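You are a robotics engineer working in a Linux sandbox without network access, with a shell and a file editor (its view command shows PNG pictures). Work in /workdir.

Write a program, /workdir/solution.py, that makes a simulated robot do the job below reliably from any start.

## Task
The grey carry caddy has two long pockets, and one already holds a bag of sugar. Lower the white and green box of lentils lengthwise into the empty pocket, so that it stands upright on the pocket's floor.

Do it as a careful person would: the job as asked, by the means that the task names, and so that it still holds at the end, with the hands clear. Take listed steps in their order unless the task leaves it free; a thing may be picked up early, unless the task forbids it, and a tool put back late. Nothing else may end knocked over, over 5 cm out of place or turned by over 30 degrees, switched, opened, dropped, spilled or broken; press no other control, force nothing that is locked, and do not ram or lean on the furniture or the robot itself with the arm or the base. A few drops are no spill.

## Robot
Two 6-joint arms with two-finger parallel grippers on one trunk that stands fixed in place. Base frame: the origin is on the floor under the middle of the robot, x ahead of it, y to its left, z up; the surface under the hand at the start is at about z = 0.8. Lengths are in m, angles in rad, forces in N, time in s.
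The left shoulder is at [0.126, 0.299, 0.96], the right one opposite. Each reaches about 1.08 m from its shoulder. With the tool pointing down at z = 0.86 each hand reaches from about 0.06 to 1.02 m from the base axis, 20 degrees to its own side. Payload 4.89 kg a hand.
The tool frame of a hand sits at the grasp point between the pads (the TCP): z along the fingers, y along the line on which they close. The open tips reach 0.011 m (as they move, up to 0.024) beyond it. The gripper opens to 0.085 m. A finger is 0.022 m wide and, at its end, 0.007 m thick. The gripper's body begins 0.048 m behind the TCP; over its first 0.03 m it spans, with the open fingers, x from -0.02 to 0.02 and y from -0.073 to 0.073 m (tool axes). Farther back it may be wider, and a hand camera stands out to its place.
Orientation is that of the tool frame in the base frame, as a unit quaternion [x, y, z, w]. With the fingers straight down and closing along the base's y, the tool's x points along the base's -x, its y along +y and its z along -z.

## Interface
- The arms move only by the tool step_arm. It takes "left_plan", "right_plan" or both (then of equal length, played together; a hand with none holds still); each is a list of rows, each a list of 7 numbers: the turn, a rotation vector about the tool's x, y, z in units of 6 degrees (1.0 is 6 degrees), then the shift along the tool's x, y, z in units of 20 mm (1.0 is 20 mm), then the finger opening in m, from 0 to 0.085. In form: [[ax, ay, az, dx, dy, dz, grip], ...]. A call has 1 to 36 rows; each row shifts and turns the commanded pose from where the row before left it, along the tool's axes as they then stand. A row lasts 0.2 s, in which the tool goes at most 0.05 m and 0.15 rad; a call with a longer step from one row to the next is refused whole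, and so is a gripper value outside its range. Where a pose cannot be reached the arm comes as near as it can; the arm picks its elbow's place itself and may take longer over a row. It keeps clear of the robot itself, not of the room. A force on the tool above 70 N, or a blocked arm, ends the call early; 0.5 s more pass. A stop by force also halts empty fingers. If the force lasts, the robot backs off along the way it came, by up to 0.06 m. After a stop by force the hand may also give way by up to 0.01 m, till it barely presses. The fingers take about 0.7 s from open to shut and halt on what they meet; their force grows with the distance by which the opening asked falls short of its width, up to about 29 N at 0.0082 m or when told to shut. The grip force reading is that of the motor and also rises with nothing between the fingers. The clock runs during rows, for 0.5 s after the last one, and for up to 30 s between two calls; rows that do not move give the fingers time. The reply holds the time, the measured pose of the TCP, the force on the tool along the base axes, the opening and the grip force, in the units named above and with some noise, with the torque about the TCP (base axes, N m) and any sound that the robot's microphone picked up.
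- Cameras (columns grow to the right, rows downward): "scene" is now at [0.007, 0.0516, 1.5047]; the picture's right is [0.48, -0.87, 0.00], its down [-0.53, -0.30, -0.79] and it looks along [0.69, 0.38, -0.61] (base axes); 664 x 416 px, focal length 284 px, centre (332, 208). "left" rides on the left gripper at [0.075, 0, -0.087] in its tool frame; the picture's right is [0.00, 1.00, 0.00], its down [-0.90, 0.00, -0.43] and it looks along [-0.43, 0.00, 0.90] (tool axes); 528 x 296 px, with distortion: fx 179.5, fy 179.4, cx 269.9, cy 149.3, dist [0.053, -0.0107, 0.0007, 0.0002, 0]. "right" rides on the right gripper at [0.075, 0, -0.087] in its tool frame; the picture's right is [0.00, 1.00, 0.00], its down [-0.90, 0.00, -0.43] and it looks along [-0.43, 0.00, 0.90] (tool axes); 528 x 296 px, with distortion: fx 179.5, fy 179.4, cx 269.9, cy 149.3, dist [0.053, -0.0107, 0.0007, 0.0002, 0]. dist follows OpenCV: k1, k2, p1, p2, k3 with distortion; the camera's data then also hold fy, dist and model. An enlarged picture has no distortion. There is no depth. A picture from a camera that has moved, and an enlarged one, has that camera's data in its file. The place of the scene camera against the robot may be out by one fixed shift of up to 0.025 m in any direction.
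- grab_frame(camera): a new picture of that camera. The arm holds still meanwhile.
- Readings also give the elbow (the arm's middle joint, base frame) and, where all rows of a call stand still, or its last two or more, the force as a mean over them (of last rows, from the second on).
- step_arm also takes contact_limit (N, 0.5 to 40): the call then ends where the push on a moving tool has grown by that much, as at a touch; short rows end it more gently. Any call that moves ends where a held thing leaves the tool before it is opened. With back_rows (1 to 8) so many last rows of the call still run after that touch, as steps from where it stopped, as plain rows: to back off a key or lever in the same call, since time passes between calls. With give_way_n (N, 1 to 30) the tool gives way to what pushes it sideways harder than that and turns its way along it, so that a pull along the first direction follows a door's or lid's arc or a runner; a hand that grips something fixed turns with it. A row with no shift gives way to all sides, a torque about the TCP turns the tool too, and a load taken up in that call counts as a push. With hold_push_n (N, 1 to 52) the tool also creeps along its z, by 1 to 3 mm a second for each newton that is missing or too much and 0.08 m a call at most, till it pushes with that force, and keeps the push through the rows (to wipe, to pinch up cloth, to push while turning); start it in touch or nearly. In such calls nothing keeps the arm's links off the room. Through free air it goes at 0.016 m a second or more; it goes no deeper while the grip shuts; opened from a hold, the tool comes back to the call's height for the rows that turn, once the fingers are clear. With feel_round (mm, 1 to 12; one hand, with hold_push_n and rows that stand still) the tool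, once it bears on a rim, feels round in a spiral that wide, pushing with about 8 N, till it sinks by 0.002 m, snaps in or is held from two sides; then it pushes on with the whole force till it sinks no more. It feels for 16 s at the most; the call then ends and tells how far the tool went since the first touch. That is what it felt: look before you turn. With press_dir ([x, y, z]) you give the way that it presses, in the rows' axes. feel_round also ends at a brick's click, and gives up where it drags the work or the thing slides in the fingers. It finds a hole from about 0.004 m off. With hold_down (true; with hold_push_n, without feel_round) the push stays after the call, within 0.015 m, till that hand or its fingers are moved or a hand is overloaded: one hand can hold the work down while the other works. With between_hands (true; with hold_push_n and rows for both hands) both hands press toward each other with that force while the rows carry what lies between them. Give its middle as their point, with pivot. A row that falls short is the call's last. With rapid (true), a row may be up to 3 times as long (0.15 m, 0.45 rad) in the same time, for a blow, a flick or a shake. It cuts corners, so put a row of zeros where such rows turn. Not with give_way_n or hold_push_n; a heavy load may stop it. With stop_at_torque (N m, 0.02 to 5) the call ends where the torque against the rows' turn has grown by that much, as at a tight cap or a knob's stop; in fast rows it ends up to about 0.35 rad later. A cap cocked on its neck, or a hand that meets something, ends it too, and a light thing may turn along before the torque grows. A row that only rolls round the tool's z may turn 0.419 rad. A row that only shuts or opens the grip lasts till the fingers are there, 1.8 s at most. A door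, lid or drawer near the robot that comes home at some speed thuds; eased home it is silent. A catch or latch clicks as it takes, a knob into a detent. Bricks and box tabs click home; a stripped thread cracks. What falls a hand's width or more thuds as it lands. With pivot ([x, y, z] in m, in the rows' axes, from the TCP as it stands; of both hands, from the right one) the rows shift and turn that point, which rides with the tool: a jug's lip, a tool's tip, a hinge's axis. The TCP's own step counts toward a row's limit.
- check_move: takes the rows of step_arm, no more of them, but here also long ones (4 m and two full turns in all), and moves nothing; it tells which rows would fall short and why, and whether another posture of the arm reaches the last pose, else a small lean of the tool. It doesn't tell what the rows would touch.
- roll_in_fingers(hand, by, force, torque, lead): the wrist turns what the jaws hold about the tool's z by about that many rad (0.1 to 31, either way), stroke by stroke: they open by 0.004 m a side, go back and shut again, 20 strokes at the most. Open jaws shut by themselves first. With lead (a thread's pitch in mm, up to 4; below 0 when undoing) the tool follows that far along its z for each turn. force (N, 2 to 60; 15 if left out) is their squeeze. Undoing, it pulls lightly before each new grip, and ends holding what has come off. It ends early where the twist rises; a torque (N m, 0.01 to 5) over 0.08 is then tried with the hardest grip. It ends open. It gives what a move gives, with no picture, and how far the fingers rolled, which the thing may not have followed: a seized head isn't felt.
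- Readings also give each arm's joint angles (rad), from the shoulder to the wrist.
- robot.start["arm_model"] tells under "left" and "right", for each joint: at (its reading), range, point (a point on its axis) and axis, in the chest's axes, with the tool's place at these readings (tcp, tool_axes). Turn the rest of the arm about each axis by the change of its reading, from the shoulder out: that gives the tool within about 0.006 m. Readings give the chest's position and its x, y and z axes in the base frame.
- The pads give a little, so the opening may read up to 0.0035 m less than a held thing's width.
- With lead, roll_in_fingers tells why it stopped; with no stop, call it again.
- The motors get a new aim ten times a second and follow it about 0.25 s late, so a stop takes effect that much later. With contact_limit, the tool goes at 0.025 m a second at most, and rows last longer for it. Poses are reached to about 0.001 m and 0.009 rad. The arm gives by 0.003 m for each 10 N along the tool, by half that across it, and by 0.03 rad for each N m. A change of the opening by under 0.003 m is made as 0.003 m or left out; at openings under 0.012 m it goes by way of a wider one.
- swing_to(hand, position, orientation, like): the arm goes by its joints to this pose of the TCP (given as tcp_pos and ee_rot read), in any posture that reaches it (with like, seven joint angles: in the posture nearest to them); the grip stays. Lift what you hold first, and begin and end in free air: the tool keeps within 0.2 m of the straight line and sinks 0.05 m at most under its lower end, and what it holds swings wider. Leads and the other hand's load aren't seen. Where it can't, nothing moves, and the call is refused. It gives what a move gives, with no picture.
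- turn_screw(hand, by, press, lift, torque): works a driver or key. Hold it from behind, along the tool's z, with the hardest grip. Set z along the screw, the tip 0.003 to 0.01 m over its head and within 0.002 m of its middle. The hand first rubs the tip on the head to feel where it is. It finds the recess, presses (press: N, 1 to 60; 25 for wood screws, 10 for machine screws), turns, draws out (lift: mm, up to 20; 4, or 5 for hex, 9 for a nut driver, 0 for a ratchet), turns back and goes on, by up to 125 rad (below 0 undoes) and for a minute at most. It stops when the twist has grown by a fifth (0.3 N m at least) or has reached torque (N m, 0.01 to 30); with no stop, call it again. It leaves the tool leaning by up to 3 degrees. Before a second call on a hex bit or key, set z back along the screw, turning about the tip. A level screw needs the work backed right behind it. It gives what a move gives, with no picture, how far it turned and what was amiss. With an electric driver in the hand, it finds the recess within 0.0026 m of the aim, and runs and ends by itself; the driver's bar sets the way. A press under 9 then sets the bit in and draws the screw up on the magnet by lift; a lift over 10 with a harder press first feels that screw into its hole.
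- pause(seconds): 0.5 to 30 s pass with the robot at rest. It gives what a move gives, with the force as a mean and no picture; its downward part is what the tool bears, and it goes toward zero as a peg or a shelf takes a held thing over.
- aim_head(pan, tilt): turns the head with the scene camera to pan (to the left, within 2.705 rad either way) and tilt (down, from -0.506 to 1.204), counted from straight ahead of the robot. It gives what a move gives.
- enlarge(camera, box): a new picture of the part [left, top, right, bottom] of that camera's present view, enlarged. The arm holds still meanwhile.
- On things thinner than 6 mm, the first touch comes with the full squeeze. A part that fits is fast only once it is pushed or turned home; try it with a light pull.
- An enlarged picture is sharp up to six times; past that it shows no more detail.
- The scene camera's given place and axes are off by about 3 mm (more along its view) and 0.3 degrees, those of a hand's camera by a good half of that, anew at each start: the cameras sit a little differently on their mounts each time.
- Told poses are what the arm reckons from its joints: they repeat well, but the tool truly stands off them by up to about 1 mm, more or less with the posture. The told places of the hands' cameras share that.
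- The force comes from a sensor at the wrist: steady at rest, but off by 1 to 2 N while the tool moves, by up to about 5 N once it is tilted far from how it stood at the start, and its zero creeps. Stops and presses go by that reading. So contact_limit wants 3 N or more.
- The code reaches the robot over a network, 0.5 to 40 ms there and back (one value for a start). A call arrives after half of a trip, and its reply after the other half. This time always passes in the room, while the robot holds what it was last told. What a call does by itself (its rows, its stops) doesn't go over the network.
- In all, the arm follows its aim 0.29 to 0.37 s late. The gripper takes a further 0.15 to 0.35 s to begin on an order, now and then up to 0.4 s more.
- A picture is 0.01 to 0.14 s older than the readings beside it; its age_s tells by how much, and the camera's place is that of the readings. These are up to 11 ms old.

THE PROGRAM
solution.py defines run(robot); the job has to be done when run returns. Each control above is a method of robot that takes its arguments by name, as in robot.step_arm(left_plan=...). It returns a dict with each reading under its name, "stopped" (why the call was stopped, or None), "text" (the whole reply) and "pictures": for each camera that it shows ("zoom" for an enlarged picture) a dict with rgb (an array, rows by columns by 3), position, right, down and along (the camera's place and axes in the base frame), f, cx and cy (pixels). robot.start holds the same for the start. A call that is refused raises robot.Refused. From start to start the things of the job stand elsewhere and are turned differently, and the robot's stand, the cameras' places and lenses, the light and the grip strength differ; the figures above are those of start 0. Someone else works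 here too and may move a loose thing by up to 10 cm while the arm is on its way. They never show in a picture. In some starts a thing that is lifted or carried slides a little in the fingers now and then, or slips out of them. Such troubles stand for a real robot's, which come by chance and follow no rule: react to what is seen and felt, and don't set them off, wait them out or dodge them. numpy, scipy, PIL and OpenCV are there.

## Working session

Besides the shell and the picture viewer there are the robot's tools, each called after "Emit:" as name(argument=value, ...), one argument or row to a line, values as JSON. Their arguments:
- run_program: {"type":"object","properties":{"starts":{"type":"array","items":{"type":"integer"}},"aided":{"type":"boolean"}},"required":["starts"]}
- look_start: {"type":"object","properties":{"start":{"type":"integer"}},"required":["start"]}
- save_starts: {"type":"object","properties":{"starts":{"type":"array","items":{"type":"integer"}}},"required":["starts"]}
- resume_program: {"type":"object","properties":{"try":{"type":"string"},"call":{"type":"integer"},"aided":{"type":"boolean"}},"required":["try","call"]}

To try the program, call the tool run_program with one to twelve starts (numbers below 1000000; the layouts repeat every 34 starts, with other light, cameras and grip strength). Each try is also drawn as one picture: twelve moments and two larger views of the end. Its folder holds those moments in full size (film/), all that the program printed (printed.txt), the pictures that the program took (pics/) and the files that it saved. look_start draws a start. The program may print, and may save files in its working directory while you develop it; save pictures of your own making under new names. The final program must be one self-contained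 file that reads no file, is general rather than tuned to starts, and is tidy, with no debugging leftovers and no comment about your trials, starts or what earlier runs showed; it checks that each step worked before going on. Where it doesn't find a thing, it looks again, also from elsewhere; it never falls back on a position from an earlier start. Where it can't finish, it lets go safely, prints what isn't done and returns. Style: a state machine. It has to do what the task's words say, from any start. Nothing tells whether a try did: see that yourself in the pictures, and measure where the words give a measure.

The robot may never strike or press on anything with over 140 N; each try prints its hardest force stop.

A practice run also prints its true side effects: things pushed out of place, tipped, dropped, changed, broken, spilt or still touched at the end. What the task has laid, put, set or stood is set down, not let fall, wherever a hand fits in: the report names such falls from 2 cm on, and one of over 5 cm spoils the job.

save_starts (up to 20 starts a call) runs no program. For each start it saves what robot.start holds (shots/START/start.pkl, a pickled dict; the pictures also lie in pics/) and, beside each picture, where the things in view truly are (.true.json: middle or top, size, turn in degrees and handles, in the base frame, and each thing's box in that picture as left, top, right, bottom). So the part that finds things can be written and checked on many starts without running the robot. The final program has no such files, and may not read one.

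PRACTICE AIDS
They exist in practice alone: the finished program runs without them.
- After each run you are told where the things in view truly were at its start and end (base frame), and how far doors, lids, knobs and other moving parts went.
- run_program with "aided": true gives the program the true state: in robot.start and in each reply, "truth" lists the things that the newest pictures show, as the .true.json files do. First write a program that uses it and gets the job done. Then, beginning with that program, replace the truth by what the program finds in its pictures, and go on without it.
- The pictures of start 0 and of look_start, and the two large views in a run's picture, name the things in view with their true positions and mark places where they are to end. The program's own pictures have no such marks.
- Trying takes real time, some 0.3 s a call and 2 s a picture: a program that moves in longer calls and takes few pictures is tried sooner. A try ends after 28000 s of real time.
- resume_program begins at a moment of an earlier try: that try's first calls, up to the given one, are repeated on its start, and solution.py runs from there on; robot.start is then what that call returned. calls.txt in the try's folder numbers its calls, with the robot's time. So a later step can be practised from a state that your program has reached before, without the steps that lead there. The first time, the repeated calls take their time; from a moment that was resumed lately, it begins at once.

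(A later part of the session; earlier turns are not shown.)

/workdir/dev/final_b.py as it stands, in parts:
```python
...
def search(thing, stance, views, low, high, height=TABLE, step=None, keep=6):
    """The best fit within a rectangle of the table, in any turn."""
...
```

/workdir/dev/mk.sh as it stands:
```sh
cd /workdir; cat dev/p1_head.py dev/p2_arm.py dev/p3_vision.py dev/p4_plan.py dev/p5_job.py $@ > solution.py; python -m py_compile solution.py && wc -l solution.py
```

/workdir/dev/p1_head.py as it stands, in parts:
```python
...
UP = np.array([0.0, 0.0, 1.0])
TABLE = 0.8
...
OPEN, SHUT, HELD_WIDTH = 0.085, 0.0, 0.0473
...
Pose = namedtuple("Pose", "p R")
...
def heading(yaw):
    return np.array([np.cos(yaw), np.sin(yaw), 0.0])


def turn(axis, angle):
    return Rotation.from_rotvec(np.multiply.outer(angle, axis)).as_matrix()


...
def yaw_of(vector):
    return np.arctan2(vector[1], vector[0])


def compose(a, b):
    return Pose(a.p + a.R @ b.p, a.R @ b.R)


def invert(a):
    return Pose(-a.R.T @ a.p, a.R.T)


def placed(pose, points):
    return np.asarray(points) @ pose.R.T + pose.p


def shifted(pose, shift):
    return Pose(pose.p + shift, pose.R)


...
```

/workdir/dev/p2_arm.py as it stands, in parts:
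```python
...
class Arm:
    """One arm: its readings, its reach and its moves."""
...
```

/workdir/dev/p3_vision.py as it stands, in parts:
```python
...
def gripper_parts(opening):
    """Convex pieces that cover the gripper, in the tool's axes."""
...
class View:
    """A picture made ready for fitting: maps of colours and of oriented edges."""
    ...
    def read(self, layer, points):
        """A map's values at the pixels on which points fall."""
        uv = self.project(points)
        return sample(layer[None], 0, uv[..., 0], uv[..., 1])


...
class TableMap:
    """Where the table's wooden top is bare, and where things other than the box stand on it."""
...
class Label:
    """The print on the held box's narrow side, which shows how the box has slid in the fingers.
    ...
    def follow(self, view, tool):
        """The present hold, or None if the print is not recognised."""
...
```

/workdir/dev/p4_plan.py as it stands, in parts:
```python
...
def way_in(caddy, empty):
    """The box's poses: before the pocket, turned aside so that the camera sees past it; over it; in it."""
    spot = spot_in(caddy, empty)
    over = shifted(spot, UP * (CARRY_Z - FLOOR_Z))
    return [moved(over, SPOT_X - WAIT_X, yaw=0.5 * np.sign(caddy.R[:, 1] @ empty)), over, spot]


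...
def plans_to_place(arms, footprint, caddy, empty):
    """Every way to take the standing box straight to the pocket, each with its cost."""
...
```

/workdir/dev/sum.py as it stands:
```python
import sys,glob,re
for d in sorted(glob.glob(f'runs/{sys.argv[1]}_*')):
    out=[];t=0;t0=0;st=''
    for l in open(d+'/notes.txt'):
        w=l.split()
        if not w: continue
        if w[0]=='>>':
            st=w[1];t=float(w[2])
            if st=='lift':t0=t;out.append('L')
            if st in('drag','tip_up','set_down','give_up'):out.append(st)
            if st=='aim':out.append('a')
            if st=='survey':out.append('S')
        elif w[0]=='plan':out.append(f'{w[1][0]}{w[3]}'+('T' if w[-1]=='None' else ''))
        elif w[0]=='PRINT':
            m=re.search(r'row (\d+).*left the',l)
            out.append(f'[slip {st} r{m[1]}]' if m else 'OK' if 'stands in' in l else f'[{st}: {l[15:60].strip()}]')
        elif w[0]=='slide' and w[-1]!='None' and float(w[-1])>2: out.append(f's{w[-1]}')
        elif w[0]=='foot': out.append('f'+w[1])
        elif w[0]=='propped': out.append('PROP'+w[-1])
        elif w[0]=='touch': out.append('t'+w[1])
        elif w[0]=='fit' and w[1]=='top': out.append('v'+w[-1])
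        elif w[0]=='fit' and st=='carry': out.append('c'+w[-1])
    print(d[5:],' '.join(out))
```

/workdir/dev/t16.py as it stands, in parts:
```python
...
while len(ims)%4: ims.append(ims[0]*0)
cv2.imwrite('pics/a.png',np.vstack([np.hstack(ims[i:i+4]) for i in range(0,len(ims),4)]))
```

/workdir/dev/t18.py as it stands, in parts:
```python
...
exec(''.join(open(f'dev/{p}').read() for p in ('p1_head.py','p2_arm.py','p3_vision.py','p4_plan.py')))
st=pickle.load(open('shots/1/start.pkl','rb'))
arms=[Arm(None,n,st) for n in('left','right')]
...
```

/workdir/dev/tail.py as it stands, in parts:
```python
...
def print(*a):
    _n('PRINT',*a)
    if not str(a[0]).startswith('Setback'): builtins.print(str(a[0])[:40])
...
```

```bash
cd /workdir; cat > dev/t19.py <<'EOF'
import sys,pickle,glob,time,os
exec(''.join(open(f'dev/{p}').read() for p in ('p1_head.py','p2_arm.py','p3_vision.py','p4_plan.py')))
if len(sys.argv)>1: exec(open(sys.argv[1]).read())
def V(l):
    tcp=Pose(*l['tcp']);return View(l['pic'],[placed(tcp,p) for p in gripper_parts(l['opening'])])
if not os.path.exists('dev/slides.pkl'):
    seqs=[]
    for f in sorted(glob.glob('runs/0[12]*/log.pkl')):
        if int(f[5:8])<17: continue
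        try: L=pickle.load(open(f,'rb'))
        except Exception: continue
        cur=None
        for l in L:
            b=l.get('truth',{}).get('lentils box')
            if not b or 'opening' not in l: continue
            if l['tag']=='grasp' and abs(l['opening']-HELD_WIDTH)<.002 and b['tilt']<2: cur=[l];seqs.append((f[5:-8],cur))
            elif cur and l['tag'] in('lift','carry','lower') and abs(l['opening']-HELD_WIDTH)<.002: cur.append(l)
            else: cur=None
    pickle.dump([s for s in seqs if len(s[1])>1],open('dev/slides.pkl','wb'))
E=[]
for name,seq in pickle.load(open('dev/slides.pkl','rb')):
    l=seq[0];tcp=Pose(*l['tcp']);b=l['truth']['lentils box']
    if abs(tcp.R[2,2])>.95: continue
    box=Pose(np.array([*b['centre'][:2],TABLE]),turn(UP,yaw_of(tcp.R[:,2])))
    hold=compose(invert(box),tcp);lab=Label(V(l),tcp,hold)
    for l in seq[1:]:
        tcp=Pose(*l['tcp']);b=l['truth']['lentils box'];h=lab.follow(V(l),tcp)
        if h is None: print(name,l['tag'],'None',b['tilt']);continue
        est=compose(tcp,invert(h));tilt=np.degrees(np.arcsin(est.R[:,2]@heading(yaw_of(tcp.R[:,2]))))
        c=placed(invert(est),b['centre'])-[0,0,.085]
        E.append((b['tilt'],tilt,c[0]*1e3,c[2]*1e3))
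        if b['tilt']>=3 or abs(tilt)>2.5: print(name,l['tag'],'true',b['tilt'],'est',round(tilt,1),'centre err',(c*1e3).round(1)[[0,2]])
E=np.array(E);print(len(E),'rms tilt',np.sqrt(np.mean((E[:,0]-abs(E[:,1]))**2)).round(2),'rms c',np.sqrt(np.mean(E[:,2:]**2,0)).round(2))
EOF
time python dev/t19.py
```

```text
024_start6 lower true 5 est 4.5 centre err [-0.5 -0.6]
025_start20 carry true 5 est 3.5 centre err [ 0.2 -1.1]
025_start20 lower true 4 est 2.0 centre err [ 0.1 -2. ]
85 rms tilt 0.59 rms c [0.81 0.71]
real	0m33.476s
user	0m38.196s
sys	0m3.573s
```

```bash
cd /workdir; sh dev/mk.sh dev/tail.py
```

```text
1242 solution.py
```

Emit:
run_program(
  starts=[169,178,156,157,151,154],
  aided=true,
)

```text
start 169: the program ran to its end; ended at 60 s after 31 calls; force stops 0; side effects: none; picture: runs/035_start169/film.png
truly, at the start (base frame, m): lentils box middle [0.547, -0.05, 0.885], turned 15.0 degrees; bag of sugar middle [0.871, 0.19, 0.873], turned -135.0 degrees; cereal bowl middle [0.644, -0.459, 0.834], turned -135.0 degrees; trivet middle [0.831, -0.279, 0.809], turned -135.0 degrees; sponge middle [0.863, -0.127, 0.816]; cutlery drawer middle [0.715, -0.149, 0.685], slid to 0.0 (shut 0.0, open 0.33); carry caddy middle [0.912, 0.149, 0.905], turned -135.0 degrees
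truly, at the end (base frame, m): lentils box middle [0.899, 0.033, 0.889], turned 44.0 degrees; sponge middle [0.863, -0.127, 0.816]
truly, parts that move: cutlery drawer slides from 0 (shut) to 330 (open) mm: 0 at the start, 0 to 0 on the way, 0 at the end; small plate knob turns from 0 (shut) to -250 (open) degrees: -0 at the start, -0 to -0 on the way, -0 at the end
The box of lentils stands in the pocket.

start 178: the program ran to its end; ended at 177 s after 79 calls; force stops 0; side effects: lentil box tipped; lentil box was dropped, not set down; picture: runs/035_start178/film.png
truly, at the start (base frame, m): lentils box middle [0.455, -0.081, 0.885], turned -42.0 degrees; bag of sugar middle [0.835, 0.225, 0.873], turned -135.0 degrees; cereal bowl middle [0.608, -0.424, 0.834], turned -135.0 degrees; carry caddy middle [0.877, 0.184, 0.905], turned -135.0 degrees; tumbler middle [0.47, -0.491, 0.846], turned -135.0 degrees; trivet middle [0.795, -0.244, 0.809], turned -135.0 degrees; kitchen timer dial middle [0.559, -0.587, 0.848], turned to 0.0 degrees (shut 0.0, open 355.0); kitchen timer middle [0.559, -0.587, 0.817], turned -135.0 degrees; sponge middle [0.827, -0.092, 0.816]; lid middle [0.728, -0.587, 0.859], turned -45.0 degrees; cutlery drawer middle [0.679, -0.114, 0.685], slid to 0.0 (shut 0.0, open 0.33); food box middle [0.728, -0.587, 0.83], turned -45.0 degrees
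truly, at the end (base frame, m): caddy top [0.918, 0.142, 0.804], turned -135.0 degrees; sponge middle [0.827, -0.092, 0.816]
truly, parts that move: kitchen timer dial turns from 0 (shut) to 355 (open) degrees: 0 at the start, 0 to 0 on the way, 0 at the end; cutlery drawer slides from 0 (shut) to 330 (open) mm: 0 at the start, 0 to 0 on the way, 0 at the end
Not done: the box of lentils is not stan

start 156: the program ran to its end; ended at 273 s after 132 calls; force stops 0; side effects: none; picture: runs/035_start156/film.png
truly, at the start (base frame, m): lentils box middle [0.593, -0.189, 0.885], turned 14.0 degrees; cereal bowl middle [0.679, -0.424, 0.834], turned -135.0 degrees; tumbler middle [0.541, -0.491, 0.846], turned -135.0 degrees; kitchen timer dial middle [0.629, -0.587, 0.848], turned to 0.0 degrees (shut 0.0, open 355.0); lid middle [0.799, -0.587, 0.859], turned -45.0 degrees; trivet middle [0.866, -0.244, 0.809], turned -135.0 degrees; kitchen timer middle [0.629, -0.587, 0.817], turned -135.0 degrees; food box middle [0.799, -0.587, 0.83], turned -45.0 degrees; bag of sugar middle [0.906, 0.225, 0.873], turned -135.0 degrees
truly, at the end (base frame, m): lentils box middle [0.936, 0.072, 0.889], turned 45.0 degrees; sponge middle [0.898, -0.092, 0.816]
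truly, parts that move: kitchen timer dial turns from 0 (shut) to 355 (open) degrees: 0 at the start, 0 to 0 on the way, 0 at the end; cutlery drawer slides from 0 (shut) to 330 (open) mm: 0 at the start, 0 to 0 on the way, 0 at the end; small plate knob turns from 0 (shut) to -250 (open) degrees: -0 at the start, -0 to -0 on the way, -0 at the end
The box of lentils stands in the pocket.

start 157: the program ran to its end; ended at 61 s after 31 calls; force stops 0; side effects: none; picture: runs/035_start157/film.png
truly, at the start (base frame, m): lentils box middle [0.616, -0.313, 0.885], turned 7.0 degrees; cereal bowl middle [0.679, -0.495, 0.834], turned -135.0 degrees; tumbler middle [0.541, -0.562, 0.846], turned -135.0 degrees; trivet middle [0.866, -0.314, 0.809], turned -135.0 degrees; kitchen timer dial middle [0.629, -0.657, 0.848], turned to 0.0 degrees (shut 0.0, open 355.0); kitchen timer middle [0.629, -0.657, 0.817], turned -135.0 degrees; bag of sugar middle [0.906, 0.155, 0.873], turned -135.0 degrees; sponge middle [0.898, -0.162, 0.816]; cutlery drawer middle [0.75, -0.184, 0.685], slid to 0.0 (shut 0.0, open 0.33); lid middle [0.799, -0.657, 0.859], turned -45.0 degrees; carry caddy middle [0.947, 0.113, 0.905], turned -135.0 degrees
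truly, at the end (base frame, m): lentils box middle [0.934, 0.003, 0.889], turned 45.0 degrees; sponge middle [0.898, -0.162, 0.816]
truly, parts that move: kitchen timer dial turns from 0 (shut) to 355 (open) degrees: 0 at the start, 0 to 0 on the way, 0 at the end; cutlery drawer slides from 0 (shut) to 330 (open) mm: 0 at the start, 0 to 0 on the way, 0 at the end; small plate knob turns from 0 (shut) to -250 (open) degrees: -0 at the start, -0 to -0 on the way, -0 at the end
The box of lentils stands in the pocket.

start 151: the program ran to its end; ended at 65 s after 30 calls; force stops 0; side effects: none; picture: runs/035_start151/film.png
truly, at the start (base frame, m): lentils box middle [0.394, 0.117, 0.885], turned 136.0 degrees; tumbler middle [0.68, -0.065, 0.846], turned -90.0 degrees; bag of sugar middle [0.432, 0.7, 0.873], turned -90.0 degrees; carry caddy middle [0.49, 0.7, 0.905], turned -90.0 degrees; cereal bowl middle [0.73, 0.08, 0.834], turned -90.0 degrees; sponge middle [0.65, 0.47, 0.816]; kitchen timer dial middle [0.81, -0.07, 0.848], turned to 0.0 degrees (shut 0.0, open 355.0)
truly, at the end (base frame, m): lentils box middle [0.56, 0.613, 0.889], turned -90.0 degrees; sponge middle [0.65, 0.47, 0.816]
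truly, parts that move: kitchen timer dial turns from 0 (shut) to 355 (open) degrees: 0 at the start, 0 to 0 on the way, 0 at the end; cutlery drawer slides from 0 (shut) to 330 (open) mm: 0 at the start, 0 to 0 on the way, 0 at the end; small plate knob turns from 0 (shut) to -250 (open) degrees: -0 at the start, -0 to -0 on the way, -0 at the end
The box of lentils stands in the pocket.

start 154: the program ran to its end; ended at 79 s after 34 calls; force stops 0; side effects: none; picture: runs/035_start154/film.png
truly, at the start (base frame, m): lentils box middle [0.41, -0.209, 0.885], turned -143.0 degrees; caddy top [0.918, 0.072, 0.804], turned -135.0 degrees; trivet middle [0.796, -0.315, 0.809], turned -135.0 degrees; cereal bowl middle [0.608, -0.495, 0.834], turned -135.0 degrees; sponge middle [0.827, -0.162, 0.816]; bag of sugar middle [0.835, 0.155, 0.873], turned -135.0 degrees; tumbler middle [0.47, -0.562, 0.846], turned -135.0 degrees; cutlery drawer middle [0.679, -0.184, 0.685], slid to 0.0 (shut 0.0, open 0.33); carry caddy middle [0.877, 0.113, 0.905], turned -135.0 degrees; lid middle [0.728, -0.657, 0.859], turned -45.0 degrees; kitchen timer dial middle [0.559, -0.658, 0.848], turned to 0.0 degrees (shut 0.0, open 355.0)
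truly, at the end (base frame, m): lentils box middle [0.856, -0.004, 0.889], turned 47.0 degrees; sponge middle [0.827, -0.162, 0.816]
truly, parts that move: cutlery drawer slides from 0 (shut) to 330 (open) mm: 0 at the start, 0 to 0 on the way, 0 at the end; kitchen timer dial turns from 0 (shut) to 355 (open) degrees: 0 at the start, 0 to 0 on the way, 0 at the end; small plate knob turns from 0 (shut) to -250 (open) degrees: -0 at the start, -0 to -0 on the way, -0 at the end
The box of lentils stands in the pocket.
```

```bash
cd /workdir; cp dev/final_b.py solution.py; python dev/sum.py 035; rm dev/slides.pkl; sed -i "s#runs/0\[12\]\*#runs/0[123]*#" dev/t19.py; python dev/t19.py
```

```text
035_start151 S l30 a L s2.6 c0.42 s3.2 t-0.3 v0.45 OK
035_start154 S l55 a L c0.37 [slip lower r3] S l55 v0.35 OK
035_start156 S r50 a L [slip lift r9] S r50 a L [slip lift r10] S r45 a L [slip carry r8] S r50 a L [slip lift r10] S l40T a tip_up S r50 a L [slip lift r8] S r50 a L c0.41 t1.1 v0.39 OK
035_start157 S r50 a L s3.7 s3.4 c0.38 s3.7 t0.5 v0.3 OK
035_start169 S r50 a L c0.38 t0.4 v0.36 OK
035_start178 S l50 a L [slip lift r7] S l50 v0.24 [verify: the box is not seen standing in the pocket.] S l50 v0.25 [verify: the box is not seen standing in the pocket.] S l50 v0.25 [verify: the box is not seen standing in the pocket.] S l50 v0.25 [verify: the box is not seen standing in the pocket.] S l50 v0.25 [verify: the box is not seen standing in the pocket.] S l50 v0.25 [verify: the box is not seen standing in the pocket.] S l50 v0.26 [verify: the box is not seen standing in the pocket.] S l50 v0.26 [verify: the box is not seen standing in the pocket.] S give_up [give_up: the box of lentils is not standing in the ca]
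024_start6 lower true 5 est 4.5 centre err [-0.5 -0.6]
025_start20 carry true 5 est 3.5 centre err [ 0.2 -1.1]
025_start20 lower true 4 est 2.0 centre err [ 0.1 -2. ]
035_start151 carry true 2 est 3.0 centre err [2.  2.2]
035_start154 carry true 5 est 3.6 centre err [-1.5 -1.8]
035_start154 lower true 3 est 1.6 centre err [-2.5 -1. ]
035_start156 carry true 0 est -6.7 centre err [-5.1 -5.4]
035_start157 lift true 3 est 4.0 centre err [-0.5  1. ]
035_start157 carry true 0 est -7.2 centre err [-6.2 -6. ]
101 rms tilt 1.15 rms c [1.25 1.09]
```

```bash
cd /workdir; grep -A8 '>> lift' runs/035_start178/notes.txt | cut -c1-150; python - <<'EOF'
import glob,re,numpy as np
# where the box ended after each slip-out in lift, against where it stood
for f in sorted(glob.glob('runs/0[123]*/notes.txt')):
    if int(f[5:8])<13: continue
    L=open(f).read().split('\n');plan=None;st='';slip=None;out=[]
    for l in L:
        if l.startswith('>>'): st=l.split()[1]
        m=re.match(r'\s+plan .*?\(([-\d.]+),([-\d.]+),[-\d.]+,([-\d.]+)\)',l)
        if m and slip is None: plan=np.array([float(x) for x in m.groups()])
        m=re.search(r'stopped stopped in row (\d+).*held thing left',l)
        if m and st=='lift': slip=int(m[1]);fits=[]
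        m=re.match(r'\s+fit box (\w) \(([-\d.]+),([-\d.]+),[^)]*\) ([\d.]+)',l)
        if m and slip:
            fits.append((float(m[4]),m[1],float(m[2]),float(m[3])))
            if len(fits)==3:
                s,k,x,y=max(fits);a=np.radians(plan[2]);d=np.array([x,y])-plan[:2]
                print(f[5:-10],'r',slip,k,s,np.round([d@[np.cos(a),np.sin(a)],d@[-np.sin(a),np.cos(a)]],3).tolist(),end=' | ');slip=None
EOF
```

```text
>> lift 32.6 left op 0.0473
   stopped stopped in row 7 (left hand): the held thing left the tool; the commanded pose is now the measured one
PRINT Setback: stopped in row 7 (left hand): the held thing left the tool; the commanded pose is now the measured one.
>> clear_hands 35.7 left op 0.0
>> survey 39.2 left op 0.0848
   truth [0.274, 0.017, 0.052] -169.0 90 [0.0, 0.105] op 0.0848 F [-0.1 -0.7  0.9] [0.4702 0.3303 1.3495]
   truth [0.274, 0.017, 0.052] -169.0 90 [0.0, 0.105] op 0.0852 F [ 0.1  0.2 -0.2] [ 0.4693 -0.3297  1.3499]
   fit box U (1.0319,-0.0629,0.8000,30.4) 0.06
   fit box B (0.9925,-0.4499,0.8000,71.9) 0.32
013_start18 r 6 U 1.03 [-0.016, -0.004] | 013_start18 r 10 U 1.03 [-0.0, -0.003] | 013_start4 r 10 U 0.84 [-0.082, 0.007] | 015_start131 r 9 U 0.94 [0.0, -0.002] | 015_start57 r 10 U 0.67 [0.005, -0.007] | 016_start141 r 6 U 0.85 [-0.02, 0.001] | 016_start147 r 8 U 0.95 [-0.024, 0.004] | 021_start4 r 10 U 0.94 [0.003, -0.006] | 024_start6 r 10 U 0.83 [-0.001, -0.002] | 024_start6 r 8 U 0.72 [-0.061, -0.001] | 024_start6 r 6 U 0.69 [-0.024, -0.003] | 026_start8 r 6 U 0.92 [-0.025, -0.002] | 027_start160 r 9 U 0.81 [-0.051, -0.001] | 028_start8 r 7 U 0.99 [-0.023, -0.002] | 035_start156 r 9 U 0.96 [0.001, 0.001] | 035_start156 r 10 U 0.95 [-0.067, -0.009] | 035_start156 r 10 B 1.11 [-0.064, 0.12] | 035_start156 r 8 U 0.95 [-0.022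, -0.002] | 035_start178 r 7 B 0.32 [0.648, 0.06] | 
```

View /workdir/runs/035_start178/film.png

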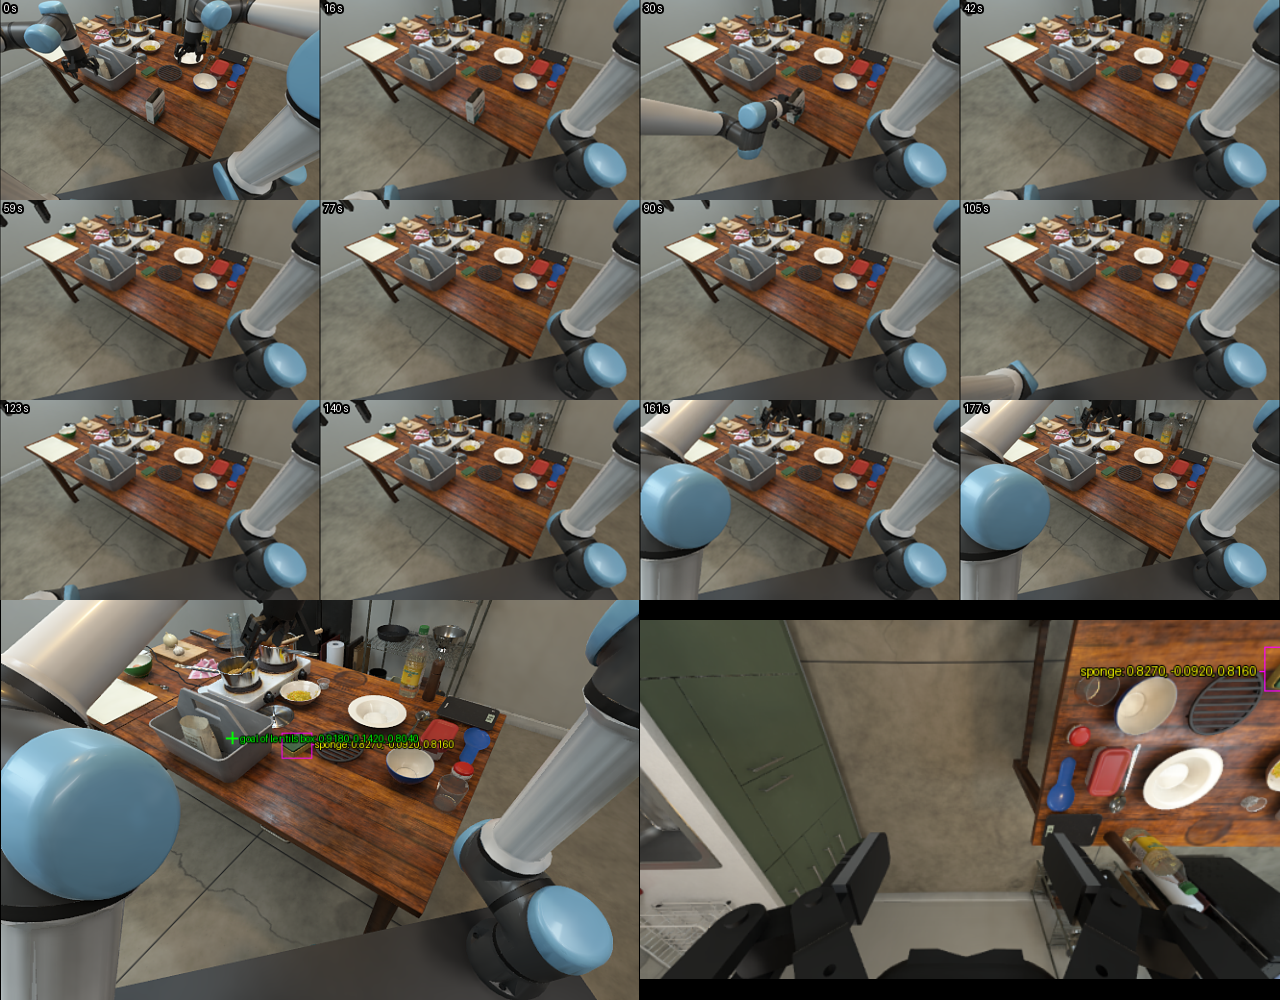

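```bash
cd /workdir; cat > dev/t20.py <<'EOF'
import sys,pickle,glob,time,os,re
exec(''.join(open(f'dev/{p}').read() for p in ('p1_head.py','p2_arm.py','p3_vision.py','p4_plan.py')))
def V(l):
    tcp=Pose(*l['tcp']);return View(l['pic'],[placed(tcp,p) for p in gripper_parts(l['opening'])])
st=pickle.load(open('shots/1/start.pkl','rb'))
arms=[Arm(None,n,st) for n in('left','right')]
if not os.path.exists('dev/surv.pkl'):
    S={}
    for f in sorted(glob.glob('runs/0*/log.pkl'))[::-1]:
        n=int(f.split('start')[1].split('/')[0])%34
        if n in S or int(f[5:8])<13: continue
        L=[l for l in pickle.load(open(f,'rb')) if l.get('tag')=='survey'][:2]
        t=open(f.replace('log.pkl','notes.txt')).read()
        c=re.search(r'fit caddy U \(([-\d.]+),([-\d.]+),[-\d.]+,([-\d.]+)\)',t);b=re.search(r'fit box U \(([-\d.]+),([-\d.]+),[-\d.]+,([-\d.]+)\)',t)
        if len(L)==2 and c and b and n!=23: S[n]=(L,[float(x) for x in c.groups()],[float(x) for x in b.groups()])
    pickle.dump(S,open('dev/surv.pkl','wb'))
S=pickle.load(open('dev/surv.pkl','rb'));print(sorted(S))
ims=[]
for n in sorted(S):
    L,c,b=S[n];caddy,fp=(Pose(np.array([v[0],v[1],TABLE]),turn(UP,np.radians(v[2]))) for v in(c,b))
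    empty=caddy.R[:,1]*np.sign(caddy.R[0,1])
    tm=TableMap([V(l) for l in L],fp)
    P=sorted(plans_to_place(arms,fp,caddy,empty),key=lambda x:x[0])
    im=np.dstack([tm.layers[0]*200,tm.layers[0]*200,tm.layers[0]*200+tm.layers[1]*200]).astype(np.uint8)
    im=cv2.resize(im,None,fx=2,fy=2,interpolation=0)
    items=[(fp,(255,0,0))]
    if P:
        plan=P[0][1];items=[(plan.box,(255,0,0)),(way_in(plan.caddy,empty)[0],(0,200,255))]
        if 'safest_shift' in globals():
            t=time.time();s=safest_shift(plan,tm,empty);items.append((shifted(plan.box,s),(0,160,0)));print(n,round(np.linalg.norm(s),2),round(time.time()-t,1),end=' | ')
    for p,c in items:
        q=((placed(p,[(-.055,-.023,0),(.055,-.023,0),(.055,.023,0),(-.055,.023,0),(-.055,-.023,0),(-.055,0,0),(-.1,0,0)])-tm.CORNER)*200)[:,1::-1].astype(np.int32)
        cv2.polylines(im,[q],False,c,1)
    im=im[::-1,::-1];x0=40 if caddy.p[1]>.5 else 140
    im=im[60:220,x0:x0+200].copy();cv2.putText(im,str(n),(3,155),0,.5,(255,255,255));im[:,-1]=255;im[-1]=255;ims.append(im)
while len(ims)%7: ims.append(ims[0]*0)
cv2.imwrite('pics/a.png',np.vstack([np.hstack(ims[i:i+7]) for i in range(0,len(ims),7)]))
EOF
python dev/t20.py
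```

```text
[0, 1, 2, 3, 4, 5, 6, 7, 8, 9, 10, 11, 12, 13, 14, 15, 16, 17, 18, 19, 20, 21, 22, 24, 28, 29, 30, 33]
```

View /workdir/pics/a.png

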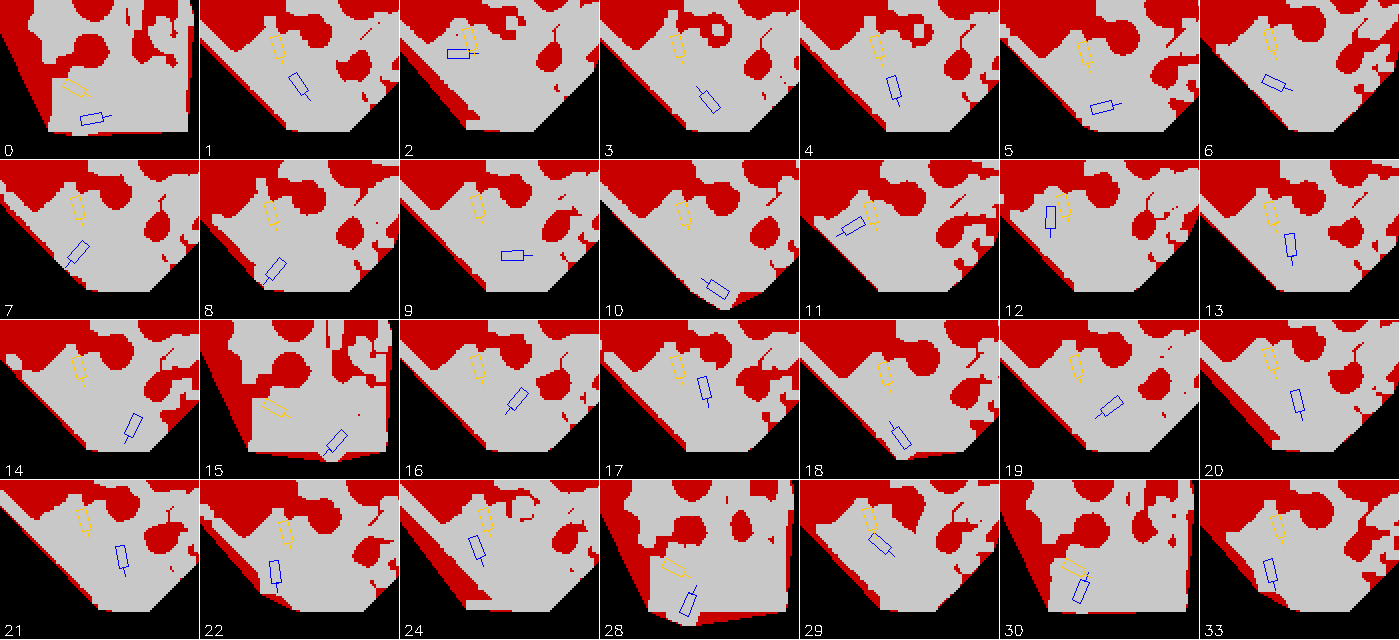

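```bash
cd /workdir; ls dev | head -80; wc -l dev/p*.py solution.py; cat dev/mk.sh; cmp solution.py dev/final_b.py && echo same
```

```text
aid_job.py
base.py
data.py
ex1.py
ex2.py
ex3.py
face.py
final_a.py
final_b.py
kin.py
layouts.pkl
lib.py
mk.sh
p1_head.py
p2_arm.py
p3_vision.py
p4_plan.py
p5_job.py
slides.pkl
sub.py
sum.py
surv.pkl
t1.py
t10.py
t11.py
t12.py
t13.py
t14.py
t15.py
t16.py
t17.py
t18.py
t19.py
t2.py
t20.py
t3.py
t4.py
t5.py
t6.py
t7.py
t8.py
t9.py
tail.py
tri.py
tri2.py
x1.py
x2.py
x3.py
x3cfg.py
x4.py
x5.py
x6.py
x7.py
x8.py
   119 dev/p1_head.py
   153 dev/p2_arm.py
   387 dev/p3_vision.py
   165 dev/p4_plan.py
   365 dev/p5_job.py
  1189 solution.py
  2378 total
cd /workdir; cat dev/p1_head.py dev/p2_arm.py dev/p3_vision.py dev/p4_plan.py dev/p5_job.py $@ > solution.py; python -m py_compile solution.py && wc -l solution.py
same
```

```bash
cd /workdir; cat dev/p1_head.py dev/p2_arm.py
```

```text
"""Stand the box of lentils in the empty pocket of the carry caddy.

The hand cameras find box and caddy by fitting models of them to the pictures.
One hand takes the box by an upper corner, leaning along its length. That
lengthens the arm's reach and keeps the hand clear of the caddy's handle.
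Lengths are in m and angles in rad; a pose is a pair (position, axes).
"""
from collections import namedtuple
from functools import partial
from itertools import product

import cv2
import numpy as np
from scipy.ndimage import uniform_filter1d
from scipy.spatial.transform import Rotation

UP = np.array([0.0, 0.0, 1.0])
TABLE = 0.8

# The box, from the middle of its foot: x along its width, y across, z up.
BOX_X, BOX_Y = 0.055, 0.0225
SHOULDER, BOX_TOP = 0.149, 0.170
MOUTH_X, MOUTH_Y = 0.0515, 0.018

# The caddy, from the middle of its foot: x along the pockets, y across, z up.
RIM_X, RIM_Y, RIM_Z = 0.182, 0.131, 0.119
FOOT_X, FOOT_Y, FLOOR_Z = 0.163, 0.109, 0.004
HANDLE_X, HANDLE_Y, HANDLE_Z = 0.096, 0.006, 0.204
PLATE_X, PLATE_Z = 0.171, 0.110
SPOT_X, SPOT_Y = 0.085, 0.070

# The hand.
OPEN, SHUT, HELD_WIDTH = 0.085, 0.0, 0.0473
CAMERA = np.array([0.075, 0.0, -0.087])
GRIP_DEPTH, GRIP_Z, LONGEST_SLIDE = 0.030, 0.139, 0.055
TRAVEL_Z = TABLE + 0.33

Pose = namedtuple("Pose", "p R")
TABLE_FRAME = Pose(UP * TABLE, np.eye(3))


class Trouble(Exception):
    """A step did not go as it should."""


class NoWay(Trouble):
    """The arm cannot get to where a step needs it."""


# ---------------------------------------------------------------- geometry

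def heading(yaw):
    return np.array([np.cos(yaw), np.sin(yaw), 0.0])


def turn(axis, angle):
    return Rotation.from_rotvec(np.multiply.outer(angle, axis)).as_matrix()


def wrap(angle, period=2 * np.pi):
    return (angle + period / 2) % period - period / 2


def yaw_of(vector):
    return np.arctan2(vector[1], vector[0])


def compose(a, b):
    return Pose(a.p + a.R @ b.p, a.R @ b.R)


def invert(a):
    return Pose(-a.R.T @ a.p, a.R.T)


def placed(pose, points):
    return np.asarray(points) @ pose.R.T + pose.p


def shifted(pose, shift):
    return Pose(pose.p + shift, pose.R)


def at_height(pose, z):
    return shifted(pose, UP * (z - pose.p[2]))


def moved(pose, x=0.0, y=0.0, z=0.0, yaw=0.0):
    """A pose shifted and turned in its own axes."""
    return compose(pose, Pose(np.array([x, y, z]), turn(UP, yaw)))


def reversed_end(pose):
    """The same box or caddy, reckoned from its other end."""
    return Pose(pose.p, pose.R * [-1, -1, 1])


def leaning(frame, back, height, lean, aside=0.0):
    """A tool pose behind and above a frame, the fingers leaning toward its x."""
    axes = turn([0, 1, 0], -lean) * [-1, 1, -1]
    return compose(frame, Pose(np.array([-back, aside, height]), axes))


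def between(a, b, shares, long_way=False):
    """Poses on the straight way from a to b."""
    spin = Rotation.from_matrix(a.R.T @ b.R).as_rotvec()
    if long_way:
        spin = spin * (1 - 2 * np.pi / max(np.linalg.norm(spin), 1e-6))
    return [Pose(a.p + s * (b.p - a.p), a.R @ turn(spin, s)) for s in shares]


def distance(a, b):
    return np.linalg.norm(a.p - b.p)


def angle_between(a, b):
    return Rotation.from_matrix(a.R.T @ b.R).magnitude()


# -------------------------------------------------------------------- arms

class Arm:
    """One arm: its readings, its reach and its moves."""

    def __init__(self, robot, name, readings):
        self.robot, self.name, self.readings = robot, name, readings
        self.side = 1 if name == "left" else -1
        self.grip = OPEN
        model = readings["arm_model"][name]
        points, axes = np.array(model["point"]), np.array(model["axis"])
        self.base = points[0] + readings["chest position"]
        self.upper = np.linalg.norm(np.cross(points[3] - points[1], axes[1]))
        self.fore = np.linalg.norm(np.cross(points[4] - points[3], axes[1]))
        self.offset = (points[5] - points[0]) @ axes[1]
        self.wrist = abs((points[6] - points[5]) @ axes[5])
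        self.hand = (model["tcp"] - points[5]) @ np.array(model["tool_axes"])[2]
        self.range = np.delete(model["range"], 2, axis=0)

    def reading(self, what):
        return np.array(self.readings[f"{self.name}_{what}"])

    @property
    def pose(self):
        return Pose(self.reading("tcp_pos"), Rotation.from_quat(self.reading("ee_rot")).as_matrix())

    @property
    def opening(self):
        return float(self.reading("opening"))

    def joints(self, pose, spare=0.0):
        """Joint angles for a pose with the elbow up, or None if it is not reached with that angle to spare."""
        wrist = pose.p - self.hand * pose.R[:, 2]
        centre = wrist - self.base
        radius = np.hypot(centre[0], centre[1])
        from_other_arm = np.hypot(*(wrist - self.base * [1, -1, 1])[:2])
        if min(radius - 0.19, np.hypot(*wrist[:2]) - 0.2, from_other_arm - 0.27) < 0.3 * spare:
            return None
        swing = yaw_of(centre) - np.arcsin(self.offset / radius)
        axes = turn(UP, -swing) @ pose.R * [-1, 1, -1]
        pitch = np.arctan2(axes[0, 2], axes[2, 2])
        sway = -np.arcsin(np.clip(axes[1, 2], -1, 1))
        roll = np.arctan2(axes[1, 0], axes[1, 1])
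        out = centre @ heading(swing) - self.wrist * np.cos(pitch)
        up = centre[2] + self.wrist * np.sin(pitch)
        a, b = self.upper, self.fore
        elbow = np.arccos(np.clip((out ** 2 + up ** 2 - a * a - b * b) / (2 * a * b), -1, 1))
        shoulder = np.arctan2(out, up) - np.arctan2(b * np.sin(elbow), a + b * np.cos(elbow))
        q = np.array([-self.side * swing, shoulder, elbow, shoulder + elbow - pitch,
                      np.pi / 2 + self.side * sway, self.side * roll])
        room = min((q - self.range[:, 0]).min() - 0.02, (self.range[:, 1] - q).min() - 0.02,
                   (elbow - 0.2) / 2, 2.75 - elbow, 1.35 - abs(sway))
        return q if room > spare else None

    def way(self, start, goal, step=0.045, twist=0.14, spare=0.0):
        """Eased row poses from start to goal that the joints can follow, or None."""
        angle = angle_between(start, goal)
        for long_way in (False, True):
            span = max(distance(start, goal) / step,
                       (2 * np.pi - angle if long_way else angle) / twist)
            pace = np.ones(int(np.ceil(span)) + 2)
            pace[[0, -1]] = 0.5
            poses = between(start, goal, np.cumsum(pace) / pace.sum(), long_way)
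            joints = [self.joints(pose, spare) for pose in poses]
            if all(q is not None for q in joints) and np.abs(np.diff(joints, axis=0)).max() < 1:
                return poses
            if angle < 1:
                break
        return None

    def can_follow(self, route, spare=0.1):
        return (all(self.joints(pose, spare) is not None for pose in route)
                and all(self.way(a, b, spare=spare) for a, b in zip(route, route[1:])))

    def rows(self, start, poses):
        rows = []
        for before, pose in zip([start] + poses, poses):
            step = compose(invert(before), pose)
            spin = Rotation.from_matrix(step.R).as_rotvec(degrees=True)
            rows.append([float(v) for v in (*spin / 6, *step.p / 0.02, self.grip)])
        return rows

    def call(self, control, **arguments):
        try:
            reply = getattr(self.robot, control)(**arguments)
        except self.robot.Refused as refusal:
            raise NoWay(str(refusal)) from refusal
        self.readings.update(reply)
        return reply

    def follow(self, poses, **options):
        """Play row poses. Returns why the arm stopped early, or None."""
        rows = self.rows(self.pose, poses)
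        for first in range(0, len(rows), 36):
            reply = self.call("step_arm", **{self.name + "_plan": rows[first:first + 36]}, **options)
            if reply["stopped"]:
                return reply["stopped"]
        return None

    def try_move(self, goal, step=0.045, twist=0.14, **options):
        """Go straight to a pose. Returns why the arm stopped early, or None."""
        poses = self.way(self.pose, goal, step, twist)
        if poses is None:
            raise NoWay(f"the {self.name} arm has no straight way to {goal.p.round(3)}")
        return self.follow(poses, **options)

    def move(self, goal, **options):
        """Go straight to a pose and make sure of having arrived."""
        for _ in range(2):
            stopped = self.try_move(goal, **options)
            if stopped:
                raise Trouble(stopped)
            if distance(self.pose, goal) < 0.003 and angle_between(self.pose, goal) < 0.03:
                return
        raise NoWay(f"the {self.name} hand fell short of {goal.p.round(3)}")

    def rise(self):
        """Go up to the travelling height, as steeply as the arm's reach allows."""
        for out in (0, -0.04, 0.04, -0.1, 0.15):
            if self.pose.p[2] > TRAVEL_Z - 0.01:
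                return
            goal = at_height(shifted(self.pose, out * heading(yaw_of(self.pose.p - self.base))), TRAVEL_Z)
            if self.joints(goal) is not None:
                stopped = self.follow(self.way(self.pose, goal) or between(self.pose, goal, np.linspace(0, 1, 12)))
                if stopped:
                    raise Trouble(stopped)
        if self.pose.p[2] < TRAVEL_Z - 0.03:
            raise Trouble(f"the {self.name} hand cannot rise")

    def travel(self, goal):
        """Take the empty hand to a pose, passing above the things on the table."""
        self.rise()
        above = shifted(goal, UP * max(0.0, TRAVEL_Z - goal.p[2]))
        if self.way(self.pose, above) is None:
            like = self.joints(above)
            if like is None:
                raise NoWay(f"the {self.name} arm does not reach {above.p.round(3)}")
            self.call("swing_to", hand=self.name, position=above.p.tolist(),
                      orientation=Rotation.from_matrix(above.R).as_quat().tolist(),
                      like=np.insert(like, 2, 0.0).tolist())
        self.move(above)
        if above.p[2] > goal.p[2]:
            self.move(goal)

        self.grip = opening
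        self.follow([self.pose] * 2)

    def view(self):
        picture = self.call("grab_frame", camera=self.name)["pictures"][self.name]
        return View(picture, [placed(self.pose, part) for part in gripper_parts(self.opening)])
```

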